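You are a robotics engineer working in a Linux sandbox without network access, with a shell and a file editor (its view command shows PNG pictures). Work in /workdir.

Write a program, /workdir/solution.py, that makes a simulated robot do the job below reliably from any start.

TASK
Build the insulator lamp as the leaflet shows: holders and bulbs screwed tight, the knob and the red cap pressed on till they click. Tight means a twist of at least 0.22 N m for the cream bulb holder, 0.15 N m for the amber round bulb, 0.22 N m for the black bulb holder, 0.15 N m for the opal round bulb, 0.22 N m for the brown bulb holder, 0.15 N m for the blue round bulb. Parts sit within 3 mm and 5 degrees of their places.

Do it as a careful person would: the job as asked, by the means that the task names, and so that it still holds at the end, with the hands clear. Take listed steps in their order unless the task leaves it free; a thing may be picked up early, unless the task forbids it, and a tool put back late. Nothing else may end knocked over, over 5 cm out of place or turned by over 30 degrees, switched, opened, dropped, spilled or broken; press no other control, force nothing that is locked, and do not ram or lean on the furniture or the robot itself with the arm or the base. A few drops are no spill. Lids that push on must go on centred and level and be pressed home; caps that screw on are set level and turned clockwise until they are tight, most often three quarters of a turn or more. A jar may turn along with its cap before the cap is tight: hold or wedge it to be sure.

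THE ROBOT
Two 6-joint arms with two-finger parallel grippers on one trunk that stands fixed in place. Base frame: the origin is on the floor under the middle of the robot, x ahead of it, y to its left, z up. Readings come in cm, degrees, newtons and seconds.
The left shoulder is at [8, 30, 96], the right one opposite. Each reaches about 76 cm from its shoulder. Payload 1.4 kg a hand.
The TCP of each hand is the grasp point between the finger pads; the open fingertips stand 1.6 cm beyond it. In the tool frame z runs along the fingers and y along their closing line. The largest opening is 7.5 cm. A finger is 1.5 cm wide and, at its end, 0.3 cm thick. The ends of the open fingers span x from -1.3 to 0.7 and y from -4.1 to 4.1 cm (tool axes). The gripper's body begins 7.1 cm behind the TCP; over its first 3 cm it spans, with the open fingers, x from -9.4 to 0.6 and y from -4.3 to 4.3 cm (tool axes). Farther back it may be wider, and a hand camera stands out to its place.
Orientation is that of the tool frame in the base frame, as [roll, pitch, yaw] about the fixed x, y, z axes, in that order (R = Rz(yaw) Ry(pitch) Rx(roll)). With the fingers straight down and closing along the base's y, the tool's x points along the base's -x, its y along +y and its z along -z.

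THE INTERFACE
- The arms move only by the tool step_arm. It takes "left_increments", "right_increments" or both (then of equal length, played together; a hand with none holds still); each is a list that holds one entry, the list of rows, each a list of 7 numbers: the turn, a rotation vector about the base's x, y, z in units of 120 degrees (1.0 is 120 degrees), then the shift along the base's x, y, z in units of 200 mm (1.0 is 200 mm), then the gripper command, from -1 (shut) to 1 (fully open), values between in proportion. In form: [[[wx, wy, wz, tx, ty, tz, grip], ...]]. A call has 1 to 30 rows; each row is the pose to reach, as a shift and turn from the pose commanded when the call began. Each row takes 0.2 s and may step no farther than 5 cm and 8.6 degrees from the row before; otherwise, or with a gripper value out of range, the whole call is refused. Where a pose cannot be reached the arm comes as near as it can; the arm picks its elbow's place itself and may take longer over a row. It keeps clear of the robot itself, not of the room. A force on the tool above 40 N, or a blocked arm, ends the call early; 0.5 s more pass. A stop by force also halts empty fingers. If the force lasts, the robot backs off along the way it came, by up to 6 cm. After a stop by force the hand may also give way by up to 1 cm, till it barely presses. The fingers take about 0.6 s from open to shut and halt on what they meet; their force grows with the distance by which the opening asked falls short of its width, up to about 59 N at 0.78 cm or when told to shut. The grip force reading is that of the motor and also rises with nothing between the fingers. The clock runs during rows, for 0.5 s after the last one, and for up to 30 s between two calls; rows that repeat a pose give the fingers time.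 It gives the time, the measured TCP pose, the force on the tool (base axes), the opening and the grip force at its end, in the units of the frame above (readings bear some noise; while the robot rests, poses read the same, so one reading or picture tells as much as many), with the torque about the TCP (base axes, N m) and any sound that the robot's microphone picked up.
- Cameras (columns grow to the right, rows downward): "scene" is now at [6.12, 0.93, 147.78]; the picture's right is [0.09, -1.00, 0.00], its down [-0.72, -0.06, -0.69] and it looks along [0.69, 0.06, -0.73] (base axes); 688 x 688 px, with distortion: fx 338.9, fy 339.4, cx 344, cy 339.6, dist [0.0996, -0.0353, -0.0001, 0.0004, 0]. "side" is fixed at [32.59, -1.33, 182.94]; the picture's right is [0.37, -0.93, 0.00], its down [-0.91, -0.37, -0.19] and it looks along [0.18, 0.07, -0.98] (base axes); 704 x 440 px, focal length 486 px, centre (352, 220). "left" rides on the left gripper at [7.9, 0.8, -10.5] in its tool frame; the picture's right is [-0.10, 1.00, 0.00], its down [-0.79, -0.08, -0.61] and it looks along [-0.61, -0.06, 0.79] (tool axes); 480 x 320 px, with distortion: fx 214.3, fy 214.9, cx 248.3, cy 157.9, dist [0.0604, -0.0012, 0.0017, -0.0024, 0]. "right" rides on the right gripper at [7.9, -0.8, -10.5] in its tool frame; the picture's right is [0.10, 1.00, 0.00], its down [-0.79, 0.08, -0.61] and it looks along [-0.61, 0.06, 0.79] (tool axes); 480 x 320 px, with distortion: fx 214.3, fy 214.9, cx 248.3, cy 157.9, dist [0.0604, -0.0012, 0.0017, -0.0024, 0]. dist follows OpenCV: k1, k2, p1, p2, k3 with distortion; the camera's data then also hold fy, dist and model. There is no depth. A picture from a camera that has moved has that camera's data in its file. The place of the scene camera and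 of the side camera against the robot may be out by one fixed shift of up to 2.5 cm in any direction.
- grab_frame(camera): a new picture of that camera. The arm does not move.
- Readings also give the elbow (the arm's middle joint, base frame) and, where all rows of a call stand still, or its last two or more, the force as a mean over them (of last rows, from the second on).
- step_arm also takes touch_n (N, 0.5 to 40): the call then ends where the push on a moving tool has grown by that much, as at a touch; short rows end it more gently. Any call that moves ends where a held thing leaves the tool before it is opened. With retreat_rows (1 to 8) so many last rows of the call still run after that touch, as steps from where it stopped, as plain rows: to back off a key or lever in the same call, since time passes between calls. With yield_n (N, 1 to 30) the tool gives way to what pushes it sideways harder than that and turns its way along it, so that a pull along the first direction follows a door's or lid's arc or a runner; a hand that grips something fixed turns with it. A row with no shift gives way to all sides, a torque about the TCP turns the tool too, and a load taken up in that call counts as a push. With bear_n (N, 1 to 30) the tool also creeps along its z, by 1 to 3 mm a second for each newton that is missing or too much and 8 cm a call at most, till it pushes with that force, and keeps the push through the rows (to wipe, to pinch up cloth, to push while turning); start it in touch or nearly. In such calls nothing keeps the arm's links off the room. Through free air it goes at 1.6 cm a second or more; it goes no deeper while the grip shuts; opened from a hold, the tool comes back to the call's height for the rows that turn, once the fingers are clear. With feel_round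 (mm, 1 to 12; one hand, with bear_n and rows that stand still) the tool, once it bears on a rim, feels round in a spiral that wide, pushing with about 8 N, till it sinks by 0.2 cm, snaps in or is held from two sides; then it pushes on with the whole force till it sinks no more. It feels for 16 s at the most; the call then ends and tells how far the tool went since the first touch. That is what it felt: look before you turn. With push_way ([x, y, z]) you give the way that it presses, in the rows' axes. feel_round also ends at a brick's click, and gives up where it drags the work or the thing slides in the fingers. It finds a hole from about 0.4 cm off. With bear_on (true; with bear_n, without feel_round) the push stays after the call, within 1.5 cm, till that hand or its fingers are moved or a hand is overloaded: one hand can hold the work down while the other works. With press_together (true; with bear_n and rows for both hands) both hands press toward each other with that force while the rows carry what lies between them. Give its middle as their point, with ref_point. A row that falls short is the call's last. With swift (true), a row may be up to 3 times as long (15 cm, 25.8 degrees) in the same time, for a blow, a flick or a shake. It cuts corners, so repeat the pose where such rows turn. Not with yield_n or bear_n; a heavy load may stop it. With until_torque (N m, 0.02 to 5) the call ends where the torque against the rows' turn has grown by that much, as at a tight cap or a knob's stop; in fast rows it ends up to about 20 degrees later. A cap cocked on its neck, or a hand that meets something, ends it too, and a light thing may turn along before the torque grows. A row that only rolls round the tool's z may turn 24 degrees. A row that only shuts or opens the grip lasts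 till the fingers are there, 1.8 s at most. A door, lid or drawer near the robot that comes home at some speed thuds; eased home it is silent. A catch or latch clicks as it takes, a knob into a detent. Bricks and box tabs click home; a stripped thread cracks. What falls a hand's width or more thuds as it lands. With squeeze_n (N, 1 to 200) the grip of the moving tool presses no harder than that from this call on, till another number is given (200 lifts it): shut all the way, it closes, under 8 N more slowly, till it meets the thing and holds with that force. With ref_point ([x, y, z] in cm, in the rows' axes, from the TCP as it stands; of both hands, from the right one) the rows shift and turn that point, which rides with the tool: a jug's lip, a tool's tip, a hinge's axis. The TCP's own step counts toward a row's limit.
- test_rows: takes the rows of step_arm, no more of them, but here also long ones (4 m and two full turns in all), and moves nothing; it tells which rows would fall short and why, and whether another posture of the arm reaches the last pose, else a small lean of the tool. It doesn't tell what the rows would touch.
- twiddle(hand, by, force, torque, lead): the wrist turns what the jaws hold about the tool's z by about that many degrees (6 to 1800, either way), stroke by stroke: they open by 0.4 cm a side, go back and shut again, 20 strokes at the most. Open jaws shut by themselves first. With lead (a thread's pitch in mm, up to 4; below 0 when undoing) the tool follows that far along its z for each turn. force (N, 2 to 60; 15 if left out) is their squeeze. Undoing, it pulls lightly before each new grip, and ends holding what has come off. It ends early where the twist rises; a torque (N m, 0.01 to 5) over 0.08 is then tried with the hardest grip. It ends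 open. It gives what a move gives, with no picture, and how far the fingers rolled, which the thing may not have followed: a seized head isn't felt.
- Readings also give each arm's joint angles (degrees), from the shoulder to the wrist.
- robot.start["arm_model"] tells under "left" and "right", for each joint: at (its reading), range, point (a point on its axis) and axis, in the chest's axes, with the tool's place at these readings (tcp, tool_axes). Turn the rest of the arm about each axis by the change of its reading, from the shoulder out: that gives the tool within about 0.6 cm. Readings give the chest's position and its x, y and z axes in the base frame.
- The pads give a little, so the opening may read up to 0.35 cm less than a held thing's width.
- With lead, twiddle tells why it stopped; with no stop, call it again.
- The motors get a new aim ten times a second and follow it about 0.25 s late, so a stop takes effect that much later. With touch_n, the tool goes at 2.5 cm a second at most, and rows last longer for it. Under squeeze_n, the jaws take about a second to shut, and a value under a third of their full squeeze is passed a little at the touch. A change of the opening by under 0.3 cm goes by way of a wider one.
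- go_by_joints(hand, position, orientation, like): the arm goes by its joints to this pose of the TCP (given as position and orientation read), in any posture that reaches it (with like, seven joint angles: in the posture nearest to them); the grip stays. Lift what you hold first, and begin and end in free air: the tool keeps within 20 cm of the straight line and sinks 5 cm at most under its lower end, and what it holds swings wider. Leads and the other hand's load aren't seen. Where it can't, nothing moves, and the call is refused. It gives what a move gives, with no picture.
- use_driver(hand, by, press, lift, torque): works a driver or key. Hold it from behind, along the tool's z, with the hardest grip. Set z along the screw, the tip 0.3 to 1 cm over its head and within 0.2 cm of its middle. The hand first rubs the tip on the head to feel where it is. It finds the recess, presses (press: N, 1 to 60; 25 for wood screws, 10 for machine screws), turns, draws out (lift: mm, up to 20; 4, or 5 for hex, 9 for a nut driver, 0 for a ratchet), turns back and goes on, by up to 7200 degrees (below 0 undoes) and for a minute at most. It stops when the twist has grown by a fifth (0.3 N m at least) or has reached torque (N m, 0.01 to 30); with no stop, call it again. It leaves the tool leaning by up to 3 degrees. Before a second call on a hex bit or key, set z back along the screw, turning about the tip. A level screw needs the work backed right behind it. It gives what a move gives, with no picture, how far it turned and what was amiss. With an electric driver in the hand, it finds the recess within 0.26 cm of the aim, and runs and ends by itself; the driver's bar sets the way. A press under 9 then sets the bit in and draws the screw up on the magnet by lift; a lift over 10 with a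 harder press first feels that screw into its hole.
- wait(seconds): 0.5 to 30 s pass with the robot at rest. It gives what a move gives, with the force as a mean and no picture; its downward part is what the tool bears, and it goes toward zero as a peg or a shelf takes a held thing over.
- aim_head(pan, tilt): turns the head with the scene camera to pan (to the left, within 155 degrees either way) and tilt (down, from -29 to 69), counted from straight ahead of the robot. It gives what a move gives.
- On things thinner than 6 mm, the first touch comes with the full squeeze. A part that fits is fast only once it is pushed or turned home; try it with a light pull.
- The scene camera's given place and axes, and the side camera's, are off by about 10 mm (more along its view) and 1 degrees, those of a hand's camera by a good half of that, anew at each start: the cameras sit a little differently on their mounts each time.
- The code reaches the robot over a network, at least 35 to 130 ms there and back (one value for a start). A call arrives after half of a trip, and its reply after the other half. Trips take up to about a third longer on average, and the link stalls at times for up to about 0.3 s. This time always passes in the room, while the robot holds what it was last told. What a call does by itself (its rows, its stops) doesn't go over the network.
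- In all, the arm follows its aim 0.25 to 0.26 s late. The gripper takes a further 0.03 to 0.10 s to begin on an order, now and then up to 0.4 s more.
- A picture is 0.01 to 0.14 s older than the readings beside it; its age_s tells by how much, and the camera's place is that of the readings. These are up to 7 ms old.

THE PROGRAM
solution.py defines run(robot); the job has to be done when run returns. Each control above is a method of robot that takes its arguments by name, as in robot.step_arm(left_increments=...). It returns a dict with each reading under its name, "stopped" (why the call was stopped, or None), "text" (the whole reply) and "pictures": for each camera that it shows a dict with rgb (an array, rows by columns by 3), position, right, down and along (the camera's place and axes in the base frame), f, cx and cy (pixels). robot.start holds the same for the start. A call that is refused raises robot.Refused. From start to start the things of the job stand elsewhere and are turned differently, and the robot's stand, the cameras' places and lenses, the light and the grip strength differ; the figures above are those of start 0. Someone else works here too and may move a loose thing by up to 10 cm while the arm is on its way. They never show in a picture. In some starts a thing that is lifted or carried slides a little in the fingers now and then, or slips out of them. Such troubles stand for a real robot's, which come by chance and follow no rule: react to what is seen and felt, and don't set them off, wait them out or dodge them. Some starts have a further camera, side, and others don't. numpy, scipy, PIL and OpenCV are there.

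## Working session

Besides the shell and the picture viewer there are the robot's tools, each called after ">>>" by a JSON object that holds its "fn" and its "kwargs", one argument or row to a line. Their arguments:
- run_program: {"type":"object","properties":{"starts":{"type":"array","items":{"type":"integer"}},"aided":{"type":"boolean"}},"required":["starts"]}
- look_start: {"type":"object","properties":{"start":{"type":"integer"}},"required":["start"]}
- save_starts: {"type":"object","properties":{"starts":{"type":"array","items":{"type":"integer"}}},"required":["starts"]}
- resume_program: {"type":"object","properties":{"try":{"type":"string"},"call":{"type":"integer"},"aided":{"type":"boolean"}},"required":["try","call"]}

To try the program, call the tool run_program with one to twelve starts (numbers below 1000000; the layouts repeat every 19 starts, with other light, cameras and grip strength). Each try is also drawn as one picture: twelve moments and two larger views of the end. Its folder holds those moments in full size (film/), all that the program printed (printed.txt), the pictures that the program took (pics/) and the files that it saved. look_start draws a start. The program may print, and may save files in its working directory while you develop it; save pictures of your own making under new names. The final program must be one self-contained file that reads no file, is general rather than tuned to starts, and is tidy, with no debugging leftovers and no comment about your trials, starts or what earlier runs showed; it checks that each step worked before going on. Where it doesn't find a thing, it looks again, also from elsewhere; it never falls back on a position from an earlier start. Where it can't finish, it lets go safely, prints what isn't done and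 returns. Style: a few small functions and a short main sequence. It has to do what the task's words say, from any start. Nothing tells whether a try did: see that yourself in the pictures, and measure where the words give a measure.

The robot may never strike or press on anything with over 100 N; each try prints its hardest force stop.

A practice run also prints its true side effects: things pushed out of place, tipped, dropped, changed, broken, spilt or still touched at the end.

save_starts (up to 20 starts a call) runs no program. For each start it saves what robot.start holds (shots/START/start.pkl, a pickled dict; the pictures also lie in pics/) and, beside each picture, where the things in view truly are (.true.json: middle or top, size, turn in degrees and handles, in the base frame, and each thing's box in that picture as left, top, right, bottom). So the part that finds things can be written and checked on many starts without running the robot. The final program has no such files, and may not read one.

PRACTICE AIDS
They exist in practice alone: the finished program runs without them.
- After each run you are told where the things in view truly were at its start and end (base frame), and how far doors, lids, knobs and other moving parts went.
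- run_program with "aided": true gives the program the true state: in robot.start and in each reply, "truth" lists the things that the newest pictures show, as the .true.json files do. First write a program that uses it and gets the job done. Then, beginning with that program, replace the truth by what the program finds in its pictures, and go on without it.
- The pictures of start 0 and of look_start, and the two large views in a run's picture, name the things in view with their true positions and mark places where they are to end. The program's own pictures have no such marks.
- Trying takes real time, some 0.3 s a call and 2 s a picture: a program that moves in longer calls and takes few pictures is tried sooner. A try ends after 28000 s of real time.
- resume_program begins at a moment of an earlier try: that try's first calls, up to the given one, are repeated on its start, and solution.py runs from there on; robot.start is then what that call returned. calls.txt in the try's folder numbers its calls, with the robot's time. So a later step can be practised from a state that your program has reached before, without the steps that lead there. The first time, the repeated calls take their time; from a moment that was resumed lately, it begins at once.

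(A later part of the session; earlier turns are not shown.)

```bash
cd /workdir; wc -l src/*.py; cat mk.sh; cat dev/r.py
```

```text
  236 src/a_geom.py
  384 src/b_world.py
  172 src/c_find.py
  124 src/d_arm.py
  261 src/e_plan.py
  110 src/g_cell.py
  372 src/h_hand.py
  111 src/m_main.py
   73 src/z_dev.py
 1843 total
#!/bin/bash
cd /workdir; cat src/[a-y]_*.py src/z_dev.py "$@" > solution.py; python -m py_compile solution.py
def run(robot):
    b=[t['centre'][:2] for t in robot.start['truth'] if 'base' in t['name']][0]
    for at,steps in {(48.3,-1.6):(0,5,11,14),(56.2,10.8):(1,2,7,15),(48,10):(8,12,16),(47.7,11.5):(3,6,13)}.items():
        if norm(np.array(at)-b)<0.5: DROP.update({k:1 for k in steps})
    dev_run(robot,range(17))
```

```bash
cd /workdir; cat src/a_geom.py src/b_world.py
```

```text
"""Build the insulator lamp. Lengths are in cm, angles in degrees, poses are 4 x 4 matrices."""
import copy
import re
from collections import namedtuple

import cv2
import numpy as np
from numpy.linalg import inv, norm, solve
from scipy.optimize import linear_sum_assignment
from scipy.spatial import ConvexHull
from scipy.spatial.transform import Rotation

X, Y, Z = np.eye(3)
TABLE = 74.0
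DEG = np.pi / 180

# The leaflet in its order: each part, its peg, and the height of its foot above the base when it is home.
Step = namedtuple("Step", "name peg seat")
STEPS = [Step(*step) for step in (
    ("red cap", "switch", 0.05), ("black knob", "dimmer", 0.15),
    ("brass cup", "short rod", 0), ("brass cup", "long rod", 0), ("brass cup", "third rod", 0),
    ("brown insulator", "short rod", 1.2), ("white insulator", "long rod", 1.2), ("copper sleeve", "third rod", 1.2),
    ("steel collar", "long rod", 4.8), ("white insulator", "third rod", 4.0),
    ("green insulator", "long rod", 6.2),
    ("cream holder", "short rod", 4.8), ("black holder", "long rod", 9.8), ("brown holder", "third rod", 7.6),
    ("amber bulb", "short rod", 7.0), ("opal bulb", "long rod", 12.0), ("blue bulb", "third rod", 9.8))]
LAST_STEP = {step.name: step for step in STEPS}


class Trouble(Exception):
    """Something did not go as it should."""


def kind_of(name):
    return name.split()[-1]


# ---------------------------------------------------------------- poses

def pose(shift=(0, 0, 0), turn=(0, 0, 0)):
    """The pose with this position and rotation vector."""
    T = np.eye(4)
    T[:3, :3] = cv2.Rodrigues(np.asarray(turn, float) * DEG)[0]
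    T[:3, 3] = shift
    return T


def rotvec(T):
    return Rotation.from_matrix(T[:3, :3]).as_rotvec(degrees=True)


def apply(T, points):
    return points @ T[:3, :3].T + T[:3, 3]


def unit(v):
    return v / (norm(v, axis=-1, keepdims=True) + 1e-12)


def adjoint(T):
    """Carries a small motion (shift, turn) from the frame T into the frame that T is given in."""
    A = np.zeros((6, 6))
    A[:3, :3] = A[3:, 3:] = T[:3, :3]
    A[:3, 3:] = np.cross(T[:3, 3], T[:3, :3].T).T * DEG
    return A


def between(A, B, share):
    """The pose that share of the way from A to B."""
    return pose(A[:3, 3] + (B - A)[:3, 3] * share, rotvec(B @ inv(A)) * share) @ pose(-A[:3, 3]) @ A


def raised(T, height):
    return pose(Z * height) @ T


def turned(T, point, turn):
    """T turned about a point."""
    return pose(point, turn) @ pose(-point) @ T


def aim(point, yaw, tilt):
    """The tool at a point with its closing line level, its fingers tilted from straight down toward yaw."""
    return pose(point, Z * yaw) @ pose(turn=Y * (180 - tilt))


# ---------------------------------------------------------------- arm kinematics

SIDE = {"left": 1, "right": -1}
UPPER_ARM, FOREARM, WRIST = 26.4, 25.22, 7.4
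LINKS = [((0, 0, 0), Z), ((2, 0, 0), Y), ((0, 0, UPPER_ARM), Y),
         ((0, 0, FOREARM), Y), ((0, 0, WRIST), X), ((0, 0, 0), Z)]
TOOL = np.array([4.4, 0, 16.63])
LOWEST = np.array([-100, -80, 6, -73, -87, -117])
HIGHEST = np.array([100, 116, 158, 101, 87, 117])


def shoulder(side):
    return np.array([6, 30 * SIDE[side], 96.0])


def chain(side, joints):
    """The frames of the six joints, then that of the tool."""
    frames = [pose(shoulder(side))]
    for (shift, axis), angle in zip(LINKS, joints):
        frames.append(frames[-1] @ pose(shift, axis * angle))
    return frames[1:] + [frames[-1] @ pose(TOOL)]


def joints_for(side, T):
    """Joint angles for tool poses. Beyond the arm's reach the elbow's angle is negative."""
    R = T[..., :3, :3]
    x, y, z = np.moveaxis(T[..., :3, 3] - R @ TOOL - shoulder(side), -1, 0)
    heading = np.arctan2(y, x)
    c, s = np.cos(heading)[..., None], np.sin(heading)[..., None]
    ahead, across = c * R[..., 0, :] + s * R[..., 1, :], c * R[..., 1, :] - s * R[..., 0, :]
    pitch = np.arctan2(ahead[..., 2], R[..., 2, 2]) % (2 * np.pi)
    r, z = np.hypot(x, y) - 2 - WRIST * np.sin(pitch), z - WRIST * np.cos(pitch)
    cosine = (r * r + z * z - UPPER_ARM ** 2 - FOREARM ** 2) / (2 * UPPER_ARM * FOREARM)
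    elbow = np.arccos(np.clip(cosine, -1, 1))
    upper = np.arctan2(r, z) - np.arctan2(FOREARM * np.sin(elbow), UPPER_ARM + FOREARM * np.cos(elbow))
    return np.stack([heading, upper, elbow - np.maximum(cosine - 1, 0), pitch - upper - elbow,
                     -np.arcsin(np.clip(across[..., 2], -1, 1)), np.arctan2(across[..., 0], across[..., 1])], -1) / DEG


# ---------------------------------------------------------------- shapes

class Round:
    """A turned solid. Its profile of (radius, height) runs from the foot over the outside to the top."""
    SPOKES = np.array([(np.cos(a), np.sin(a), 0) for a in np.arange(48) * np.pi / 24])

    def __init__(self, profile, at=(0, 0, 0)):
        corners = np.array(profile, float)
        self.profile = np.vstack([np.linspace(a, b, int(abs(b[1] - a[1]) / 0.3) + 1, endpoint=False)
                                  for a, b in zip(corners, corners[1:])] + [corners[-1]])
        self.normals = unit(np.diff(self.profile, axis=0))[:, ::-1] * [1, -1]
        self.sharp = (self.normals[1:] * self.normals[:-1]).sum(1) < 0.5
        self.outside = corners[:corners[:, 1].argmax() + 1].T
        self.radius, self.height = corners.max(0)
        self.at = np.array(at, float)
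        self.centre, self.extent = self.at + Z * self.height / 2, np.hypot(self.radius, self.height / 2)

    def distance(self, points):
        x, y, z = np.moveaxis(points - self.at, -1, 0)
        return np.maximum(np.hypot(x, y) - np.interp(z, *self.outside[::-1]), np.maximum(-z, z - self.height))

    def edges(self, eye):
        """Short pieces (middles, spans) of the outline and the creases that face the eye."""
        eye = eye - self.at
        (r, z), (nr, nz) = self.profile.T, self.normals.T
        level = nr * r[1:] + nz * (z[1:] - eye[2])
        facing = np.outer(nr, self.SPOKES @ eye) > level[:, None]
        k, j = np.nonzero((facing[1:] != facing[:-1]) | (self.sharp[:, None] & facing[1:]))
        rings = self.SPOKES[j] * r[k + 1, None]
        middles, spans = [rings + np.outer(z[k + 1], Z)], [np.cross(Z, rings) * np.pi / 24]
        cosine = level / (nr * np.hypot(*eye[:2]) + 1e-9)
        k = np.nonzero(abs(cosine) < 1)[0]
        for sign in (1, -1):
            a = np.arctan2(eye[1], eye[0]) + sign * np.arccos(cosine[k])
            low, high = (np.c_[r[i] * np.cos(a), r[i] * np.sin(a), z[i]] for i in (k, k + 1))
            middles.append((low + high) / 2)
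            spans.append(high - low)
        return np.vstack(middles) + self.at, np.vstack(spans)


class Block:
    """A convex solid, of which only the given lines show as edges."""

    def __init__(self, corners, lines):
        corners = np.array(corners, float)
        self.planes = np.unique(ConvexHull(corners).equations.round(4), axis=0)
        self.centre, self.half = (corners.max(0) + corners.min(0)) / 2, np.ptp(corners, axis=0) / 2
        self.extent = norm(corners - self.centre, axis=1).max()
        cuts = [np.linspace(corners[a], corners[b], int(norm(corners[a] - corners[b]) / 0.4) + 2) for a, b in lines]
        self.pieces = np.vstack([(c[1:] + c[:-1]) / 2 for c in cuts]), np.vstack([np.diff(c, axis=0) for c in cuts])

    def distance(self, points):
        return (points @ self.planes[:, :3].T + self.planes[:, 3]).max(-1)

    def edges(self, eye):
        return self.pieces


def box(x, y, bottom, top):
    corners = [(a * x, b * y, z) for z in (top, bottom) for a, b in ((1, 1), (1, -1), (-1, -1), (-1, 1))]
    return Block(corners, [(i, (i + 1) % 4) for i in range(4)] + [(i, i + 4) for i in range(4)])


FINGER_CORNERS = np.array([(-4.18, 0, -4), (-0.75, 0, 1.25), (0.61, 0, 1.32), (0.61, 0.25, 1.32), (0.7, 0.7, -1.46),
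                           (0.69, 1.58, -3.5), (0.7, 2.6, -6.4), (0.7, 0, -7), (-0.75, 0.25, 1.25), (-6, 0, -7), (-5, 1.5, -7)])


def finger(sign):
    return Block(FINGER_CORNERS * [1, sign, 1], [(i, i + 1) for i in range(5)])


def arc(r, z, wide, high, start, end):
    return [(r + wide * np.cos(a), z + high * np.sin(a)) for a in np.arange(start, end + 1, 15) * DEG]


def bored(outside, bore):
    height = outside[-1][1]
    return Round([(bore, 0)] + outside + [(bore, height), (bore, height - 0.1)])


SHAPES = {
    "cup": bored([(2.26, 0), (2.26, 0.95), (0.8, 1.2)], 0.52),
    "insulator": bored(arc(1.67, 0.7, 0.52, 0.7, -90, 75) + [(1.6, 1.8)] + arc(1.68, 2.9, 0.52, 0.69, -75, 90), 0.57),
    "sleeve": bored([(1.08, 0.03), (1.08, 2.77)], 0.63),
    "collar": bored([(1.28, 0.03), (1.28, 1.37)], 0.62),
    "holder": Round([(0.5, 0), (1.23, 0), (1.88, 1.33), (1.89, 5), (1.57, 5), (1.57, 4.9)]),
    "bulb": Round([(0, 0), (0.35, 0), (1.05, 0.5), (1.27, 0.8), (1.27, 2.55), (1.55, 3.45)] + arc(0, 5.35, 2.24, 2.24, -30, 90)),
    "knob": Round([(0, 0), (1.32, 0), (1.32, 1.52), (1.02, 1.82), (0, 1.82)]),
    "cap": Round([(0, 0), (0.9, 0), (0.9, 1.25), (0.7, 1.5), (0, 1.5)]),
}
BASE_TOP = 4.2
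PEGS = {name: Round([(r, 0), (r, h - 0.2), (r - 0.15, h), (0, h)], (x, y, BASE_TOP)) for name, (x, y, r, h) in {
    "short rod": (1.46, 10.24, 0.48, 5.8), "long rod": (1.46, 0, 0.48, 10.8), "third rod": (1.46, -10.24, 0.48, 8.6),
    "switch": (-3.77, 5.22, 0.5, 1.15), "dimmer": (-3.77, -5.22, 0.3, 1.3)}.items()}
WASHERS = [Round([(r, 0), (r, 0.2), (0.3, 0.2)], PEGS[name].at) for name, r in (("switch", 1.1), ("dimmer", 0.8))]
SLAB = box(5.93, 15.44, 0.9, BASE_TOP - 0.03)
BASE = [SLAB, *PEGS.values(), *WASHERS]
HOLES = [Round([(1.6, 3), (1.42, 3), (1.42, 2.9)], (0, y, 0)) for y in (-7, 0, 7)]
RACK = [box(2.9, 10.5, 0, 3), *HOLES]


def resting(kind, lean, yaw=0):
    """The pose of a part that touches the ground, with its middle over the origin and its axis leaning toward yaw."""
    shape, T = SHAPES[kind], pose(turn=Y * lean)
    lowest = (shape.profile @ [-abs(T[2, 0]), T[2, 2]]).min()
    return pose(turn=Z * yaw) @ pose([-T[0, 2] * shape.height / 2, 0, -lowest]) @ T


def lying(kind, step):
    """The poses of a part on its side, every step degrees round."""
    return [resting(kind, 78 if kind == "bulb" else 90, yaw) for yaw in range(0, 360, step)]


# ---------------------------------------------------------------- where everything is

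def spread(*sigma):
    return np.diag(np.square(sigma, dtype=float))


def sliding(T, shift, turn):
    """The covariance of a thing at T that may have slid and turned on the table."""
    along = adjoint(inv(T) @ pose(T[:3, 3]))
    return along @ spread(shift, shift, 0, 0, 0, turn) @ along.T


class Belief:
    """A Kalman filter over the small errors of all frames: arms, cameras, the base and the parts."""

    def __init__(self):
        self.cov = np.zeros((0, 0))
        self.frames = []

    def add(self, frame, sigma):
        n = len(self.cov)
        self.cov = np.pad(self.cov, (0, len(sigma)))
        self.frames.append(frame)
        slots = np.arange(n, n + len(sigma))
        self.loosen(slots, spread(*sigma))
        return slots

    def loosen(self, slots, noise):
        self.cov[np.ix_(slots, slots)] += noise

    def save(self):
        return self.cov.copy(), [copy.copy(frame) for frame in self.frames]

    def restore(self, saved):
        self.cov = saved[0].copy()
        for frame, old in zip(self.frames, saved[1]):
            vars(frame).update(vars(old))

    def tie(self, slots, rows, noise):
        """These errors become the given combinations of the present ones, plus noise."""
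        self.cov[slots] = rows @ self.cov
        self.cov[:, slots] = self.cov @ rows.T
        self.loosen(slots, noise)

    def update(self, H, information, pull):
        gain = self.cov @ H.T @ inv(np.eye(len(H)) + information @ H @ self.cov @ H.T)
        step = gain @ pull
        self.cov -= gain @ information @ (H @ self.cov)
        self.cov = (self.cov + self.cov.T) / 2
        for frame in self.frames:
            frame.correct(step[frame.slots])


class Frame:
    """Something with an uncertain pose on its parent, or in the room if it has none."""

    def __init__(self, belief, origin, sigma=(0,) * 6, parent=None, solids=()):
        self.belief, self.origin, self.parent, self.solids = belief, origin, parent, solids
        self.slots = belief.add(self, sigma)

    def pose(self):
        return self.parent.pose() @ self.origin if self.parent else self.origin

    def jacobian(self):
        J = self.parent.jacobian() if self.parent else np.zeros((6, len(self.belief.cov)))
        J[:, self.slots] += adjoint(self.pose())
        return J

    def against(self, other):
        """How the errors move this frame against another one, in its own axes."""
        return adjoint(inv(self.pose())) @ (self.jacobian() - (other.jacobian() if other else 0))

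    def correct(self, step):
        self.origin = self.origin @ pose(step[:3], step[3:])

    def loosen(self, noise):
        self.belief.loosen(self.slots, noise)

    def attach(self, parent, origin, noise, keep=(0,) * 6):
        """Moves to a new parent; of its errors, those marked in keep go along."""
        rows = adjoint(inv(origin) @ (inv(parent.pose()) if parent else np.eye(4)) @ self.pose()) @ self.against(parent)
        self.belief.tie(self.slots, rows * np.array(keep)[:, None], noise)
        self.parent, self.origin = parent, origin


class Thing(Frame):
    """The base, the rack or a part. Until it is seen it is kept out of the way, on the floor."""

    def __init__(self, belief, name, solids):
        super().__init__(belief, pose(), solids=solids)
        self.name, self.kind, self.shape = name, kind_of(name), solids[0]
        self.seen, self.lost, self.step = False, False, None

    def foot(self):
        return self.pose()[:3, 3]

    def stands(self):
        return self.pose()[2, 2] > 0.9

    def lose(self):
        self.seen, self.lost, self.step = False, True, None
        if self.parent:
            self.attach(None, pose(), spread(*[0] * 6))


class Camera(Frame):
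    table_colour = np.float32([172, 142, 110])


class Wrist:
    """The true tool frame of an arm: its read joints plus their offsets, sag and play, and a shift."""
    PLAY = np.array([0.08, 0.08, 0.08, 0.15, 0.15, 0.15])

    def __init__(self, belief, side, read):
        self.belief, self.side = belief, side
        self.errors = np.r_[np.zeros(6), 0, 0.014, 0.017, 0.028, 0.028, 0.028, np.zeros(9)]
        sigma = np.r_[0.7, 0.7, 0.7, 3, 3, 3, 0, 0.006, 0.008, 0.015, 0.015, 0.015, self.PLAY, 0, 0, 0]
        self.slots = belief.add(self, sigma)
        home = aim(shoulder(side) + [24, 0, 1], 0, 0)
        self.joints = joints_for(side, home)
        self.read(home)
        self.correct(np.r_[np.zeros(18), home[:3, 3] - self.pose()[:3, 3]])
        belief.tie(self.slots[18:], -(adjoint(pose(-home[:3, 3])) @ self.jacobian())[:3], spread(0.4, 0.4, 0.4))
        self.read(read)

    @staticmethod
    def levers(joints):
        """The lever of the hand's weight about each joint."""
        _, upper, elbow, wrist, side, _ = np.moveaxis(joints * DEG, -1, 0)
        pitch = upper + elbow + wrist
        hand = (WRIST + 8 * np.cos(side)) * np.sin(pitch) + np.cos(pitch)
        forearm = hand + FOREARM * np.sin(upper + elbow)
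        return np.stack([0 * hand, forearm + UPPER_ARM * np.sin(upper), forearm, hand, -8 * np.sin(side) * -np.cos(pitch), 0 * hand], -1)

    def read(self, read):
        """Takes a new reading; the play of each joint that has moved is known less well."""
        joints = joints_for(self.side, read)
        travel = abs(joints - self.joints)
        self.joints, self.reading = joints, read
        kept = np.exp(-travel / 2)
        play = self.slots[12:18]
        self.belief.tie(play, np.eye(len(self.belief.cov))[play] * kept[:, None], np.diag(self.PLAY ** 2 * (1 - kept ** 2)))
        self.belief.loosen(self.slots[:6], np.diag(0.004 ** 2 * travel))
        self.correct(np.r_[np.zeros(12), self.errors[12:18] * (kept - 1), np.zeros(3)])

    def correct(self, step):
        self.errors = self.errors + step
        self.frames = self.frames_for(self.joints)

    def frames_for(self, joints):
        true = joints + self.errors[:6] + self.errors[6:12] * self.levers(joints) + self.errors[12:18]
        return pose(self.errors[18:]) @ np.array(chain(self.side, true))

    def pose(self):
        return self.frames[-1]

    def jacobian(self):
        axes = np.array([F[:3, :3] @ axis for F, (_, axis) in zip(self.frames, LINKS)])
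        turns = np.c_[np.cross(self.frames[:6, :3, 3], axes) * DEG, axes].T
        J = np.zeros((6, len(self.belief.cov)))
        J[:, self.slots] = np.c_[turns, turns * self.levers(self.joints), turns, np.eye(6, 3)]
        return J

    def joints_for(self, T):
        """What the joints read when the tool truly is at T."""
        joints = joints_for(self.side, pose(-self.errors[18:]) @ T) - self.errors[:6] - self.errors[12:18]
        return joints - self.errors[6:12] * self.levers(joints)


# ---------------------------------------------------------------- pictures

Fit = namedtuple("Fit", "move information pull quality share length pixels")
MARGIN = 45


def camera_pose(picture):
    axes = np.transpose([picture["right"], picture["down"], picture["along"]])
    return pose(picture["position"], Rotation.from_matrix(axes).as_rotvec(degrees=True))


def padded(image):
    return cv2.copyMakeBorder(image, *[MARGIN] * 4, cv2.BORDER_CONSTANT)


def windows(image, pixels, reach):
    """The squares of a padded image round these pixels."""
    return [image[v - reach:v + reach + 1, u - reach:u + reach + 1] for u, v in np.rint(pixels).astype(int) + MARGIN]


class View:
    """A picture, the frame of the camera that took it and the things that may show in it."""

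    def __init__(self, picture, camera, things, last_row=None):
        self.camera, self.things, self.fits = camera, things, {}
        self.focal = np.array([picture["f"], picture.get("fy", picture["f"])])
        self.middle = np.array([picture["cx"], picture["cy"]])
        self.dist = picture.get("dist", np.zeros(5))
        self.rgb = cv2.GaussianBlur(picture["rgb"].astype(np.float32), (0, 0), 0.6)
        self.size = np.array([self.rgb.shape[1], last_row or self.rgb.shape[0]])
        self.shade = cv2.GaussianBlur(self.rgb.mean(2), (0, 0), 2) + 30
        grey = self.rgb.mean(2, keepdims=True)
        self.vivid = grey + 2.5 * (self.rgb - grey)
        gx, gy = (cv2.Sobel(self.vivid, -1, *d) / (8 * self.shade[..., None]) for d in ((1, 0), (0, 1)))
        xx, yy, xy = (cv2.GaussianBlur((a * b).sum(2), (0, 0), 0.8) for a, b in ((gx, gx), (gy, gy), (gx, gy)))
        self.slopes = padded(np.dstack([xx - yy, 2 * xy, xx + yy]) / (xx + yy + 0.05 ** 2)[..., None])

    def project(self, points):
        """The pixels of points given in the camera's frame."""
        xy = points[..., :2] / np.maximum(points[..., 2:], 0.5)
        r2 = np.minimum((xy * xy).sum(-1, keepdims=True), 2.5)
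        k1, k2, p1, p2 = self.dist[:4]
        gain = 1 + k1 * r2 + k2 * r2 * r2 + 2 * (xy @ [p2, p1])[..., None]
        return (xy * gain + r2 * [p2, p1]) * self.focal + self.middle

    def within(self, points, border=4):
        pixels = self.project(points)
        return (points[..., 2] > 3) & (pixels > border).all(-1) & (pixels < self.size - border - 1).all(-1)

    def sample(self, image, points):
        """The values of an image at a grid of points of the room."""
        return cv2.remap(image, np.float32(self.project(apply(inv(self.camera.pose()), points))), None, cv2.INTER_LINEAR)

    def points_at(self, pixels, height):
        """The points of the room at this height that show at these pixels."""
        rays = np.c_[(pixels - self.middle) / self.focal, np.ones(len(pixels))]
        for _ in range(4):
            rays[:, :2] += 0.85 * (pixels - self.project(rays)) / self.focal
        T = self.camera.pose()
        rays = rays @ T[:3, :3].T
        return T[:3, 3] + rays * (height - T[2, 3]) / np.minimum(rays[:, 2:], -1e-3)

    def covered(self, points):
        return np.any([self.hidden(points, thing, thing.pose(), 0.4) for thing in self.things] + [np.zeros(len(points))], axis=0)

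    def balance(self, spots):
        """Gives each pixel its redness, blueness and brightness against the table, which is bare at these spots."""
        spots = spots[self.within(apply(inv(self.camera.pose()), spots))]
        spots = spots[::len(spots) // 150 + 1]
        spots = spots[~self.covered(spots)]
        if len(spots) > 12:
            self.camera.table_colour = np.median(self.sample(self.rgb, spots[None])[0], axis=0)
        red, green, blue = cv2.split(np.log((self.rgb + 12) / (self.camera.table_colour + 12)))
        self.tint = np.dstack([red - green, blue - green, (red + green + blue) / 3])

    def hidden(self, points, thing, T, margin):
        """Which of these points of the room a thing hides that stands at T."""
        starts = apply(inv(T), points)
        rays = apply(inv(T), self.camera.pose()[:3, 3]) - starts
        rays, lengths = unit(rays), norm(rays, axis=1)
        hidden = np.zeros(len(points), bool)
        for solid in thing.solids:
            along = ((solid.centre - starts) * rays).sum(1)
            near = (norm(starts + rays * along[:, None] - solid.centre, axis=1) < solid.extent) & ~hidden
            if near.any():
                steps = along[near, None] + np.arange(-solid.extent, solid.extent, 0.3)
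                inside = solid.distance(starts[near, None] + rays[near, None] * steps[..., None]) < margin
                hidden[near] = (inside & (steps > 0.25) & (steps < lengths[near, None])).any(1)
        return hidden

    def edges(self, thing, T):
        """The edge pieces that a thing standing at T would show if nothing else were there, in its own frame."""
        eye = apply(inv(T), self.camera.pose()[:3, 3])
        middles, spans = (np.vstack(each) for each in zip(*[solid.edges(eye) for solid in thing.solids]))
        shown = ~self.hidden(apply(T, middles), thing, T, -0.03)
        return middles[shown], spans[shown]

    def outline(self, thing, T):
        """Those of its edge pieces that do show, and their share."""
        middles, spans = self.edges(thing, T)
        shown = self.within(apply(inv(self.camera.pose()) @ T, middles))
        for other in self.things:
            if other is not thing and shown.any():
                shown[shown] = ~self.hidden(apply(T, middles[shown]), other, other.pose(), 0.1)
        return middles[shown], spans[shown], shown.mean()

    def trace(self, seen_from, middles, spans):
        """Pixels, normals and lengths of edge pieces."""
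        pixels = self.project(apply(seen_from, middles))
        tangents = self.project(apply(seen_from, middles + spans)) - pixels
        return pixels, unit(tangents)[:, ::-1] * [1, -1], norm(tangents, axis=1)

    def motion(self, seen_from, points):
        """How the pixels of a thing's points move with a small motion of the thing."""
        moves = [np.tile(axis, (len(points), 1)) for axis in (X, Y, Z)] + [np.cross(axis, points) * DEG for axis in (X, Y, Z)]
        pixels = self.project(apply(seen_from, points))
        return np.moveaxis(self.project(apply(seen_from, points + np.array(moves) * 0.01)) - pixels, 0, -1) * 100

    def overlap(self, pixels, normals, lengths, reach):
        """How well an outline lies on the picture's edges, for every shift within reach."""
        a, b = normals.T
        wanted = np.float32(np.c_[a * a - b * b, 2 * a * b, np.full(len(a), 0.2)] * (lengths / lengths.sum())[:, None])
        return sum(window @ w for window, w in zip(windows(self.slopes, pixels, reach), wanted))

    def best_shift(self, pixels, normals, lengths, cov):
        """The shift in the picture, plausible under cov, that lays an outline best on the edges."""
        reach = int(min(3.5 * np.sqrt(np.linalg.eigvalsh(cov)[1]) + 1, MARGIN))
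        shifts = np.dstack(np.meshgrid(*[np.arange(-reach, reach + 1)] * 2))
        score = self.overlap(pixels, normals, lengths, reach) - 0.015 * (shifts @ inv(cov) * shifts).sum(2)
        return shifts.reshape(-1, 2)[score.argmax()]

    def edge_offsets(self, pixels, normals, reach):
        """How far along its normal each piece's edge lies, and how clear that edge is."""
        steps = np.arange(-reach - 1.5, reach + 1.6, 0.5)
        spots = (pixels[:, None, None] + normals[:, None, None] * steps[:, None, None]
                 + (normals[:, ::-1] * [1, -1])[:, None, None] * np.array([-1, 0, 1])[:, None]).astype(np.float32)
        strip = cv2.remap(self.vivid, spots.reshape(len(pixels), -1, 2), None, cv2.INTER_CUBIC, borderMode=cv2.BORDER_REPLICATE)
        strip = strip.reshape(len(pixels), -1, 3, 3).mean(2)
        u, v = np.clip(pixels, 0, self.size - 1).astype(int).T
        rise = norm(strip[:, 4:] - strip[:, :-4], axis=2) / self.shade[v, u, None]
        before, here, after = rise[:, :-2], rise[:, 1:-1], rise[:, 2:]
        merit = ((here >= before) & (here > after)) * here / (here + 0.25) * np.exp(-1.4 * (steps[3:-3] / reach) ** 2)
        at = np.arange(len(pixels)), merit.argmax(1)
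        fine = 0.25 * (before[at] - after[at]) / np.minimum(before[at] - 2 * here[at] + after[at], -1e-6)
        return steps[3:-3][at[1]] + np.clip(fine, -0.5, 0.5), (merit[at] > 0) * np.clip((here[at] - 0.06) / 0.18, 0, 1)

    def fit(self, thing, T, cov):
        """Fits a thing, expected at T with this covariance, to the edges of the picture."""
        middles, spans, share = self.outline(thing, T)
        if len(middles) < (12 if share > 0.12 else 30):
            return None
        seen_from = inv(self.camera.pose()) @ T
        G = self.motion(seen_from, middles.mean(0)[None])[0]
        spread = G @ cov @ G.T + np.eye(2)
        move = cov @ G.T @ solve(spread, self.best_shift(*self.trace(seen_from, middles, spans), spread))
        for reach in (4, 3, 2, 2):
            moved = seen_from @ pose(move[:3], move[3:])
            pixels, normals, lengths = self.trace(moved, middles, spans)
            offsets, clear = self.edge_offsets(pixels, normals, reach)
            rows = np.einsum("ni,nij->nj", normals, self.motion(moved, middles))
            misses = offsets + rows @ move
            for _ in range(3):
                weights = clear * lengths / max(4, lengths.sum() / 40) / (0.3 + (4 / reach * (misses - rows @ move)) ** 2 / 4)
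                information, pull = (rows.T * weights) @ rows, (rows.T * weights) @ misses
                move = cov @ solve(np.eye(6) + information @ cov, pull)
        quality = np.average(clear * np.exp(-(misses - rows @ move) ** 2), weights=lengths)
        return Fit(move, information, pull, quality, share, lengths.sum(), pixels)

    def absorb(self, thing, fit):
        """Corrects the belief by a fit, which is trusted least for the distance of a small thing."""
        sight = apply(inv(thing.pose()), self.camera.pose()[:3, 3])
        bias = spread(*[0.0018 * norm(sight)] * 3, 0.1, 0.1, 0.1)
        bias[:3, :3] += np.outer(sight, sight) * (0.02 / thing.solids[0].extent) ** 2
        damping = inv(np.eye(6) + fit.information @ bias)
        thing.belief.update(thing.against(self.camera), damping @ fit.information, damping @ fit.pull)

    def track(self, thing, least=0.45):
        """Fits a thing where it is expected, and corrects the belief by it if it is there."""
        H = thing.against(self.camera)
        fit = self.fit(thing, thing.pose(), H @ thing.belief.cov @ H.T)
        if fit and fit.quality > least:
            self.absorb(thing, fit)
        return fit

    def enter(self, thing, T):
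        """Takes a thing into the belief that this picture shows on the table at T."""
        thing.attach(None, T, sliding(T, 5, 10))
        thing.seen, thing.step = True, None
        if thing not in self.things:
            self.things.append(thing)
        fit = self.fit(thing, T, sliding(T, 0.2, 1))
        if fit:
            self.absorb(thing, fit)

    def track_all(self, things):
        """Tracks many things, keeps the corrections that most of them agree on, and tells how well they agree."""
        belief = self.camera.belief
        back = inv(self.camera.pose())
        things = sorted(things, key=lambda thing: norm(apply(back @ thing.pose(), thing.shape.centre) - 20 * Z))
        saved, best = belief.save(), (-1, None, {})
        for attempt in range(4):
            fits = {thing: self.track(thing) for thing in things}
            things = [thing for thing in things if fits[thing]]
            agreement = np.mean([fits[thing].quality for thing in things]) if things else 1
            if agreement > best[0] + 0.02:
                best = agreement, belief.save(), fits
            if agreement > 0.62 or attempt + 1 >= len(things):
                break
            belief.restore(saved)
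            things = things[1:] + things[:1]
        belief.restore(best[1] if best[0] > 0.4 else saved)
        self.fits = {thing: fit for thing, fit in best[2].items() if fit}
        return best[0]
```

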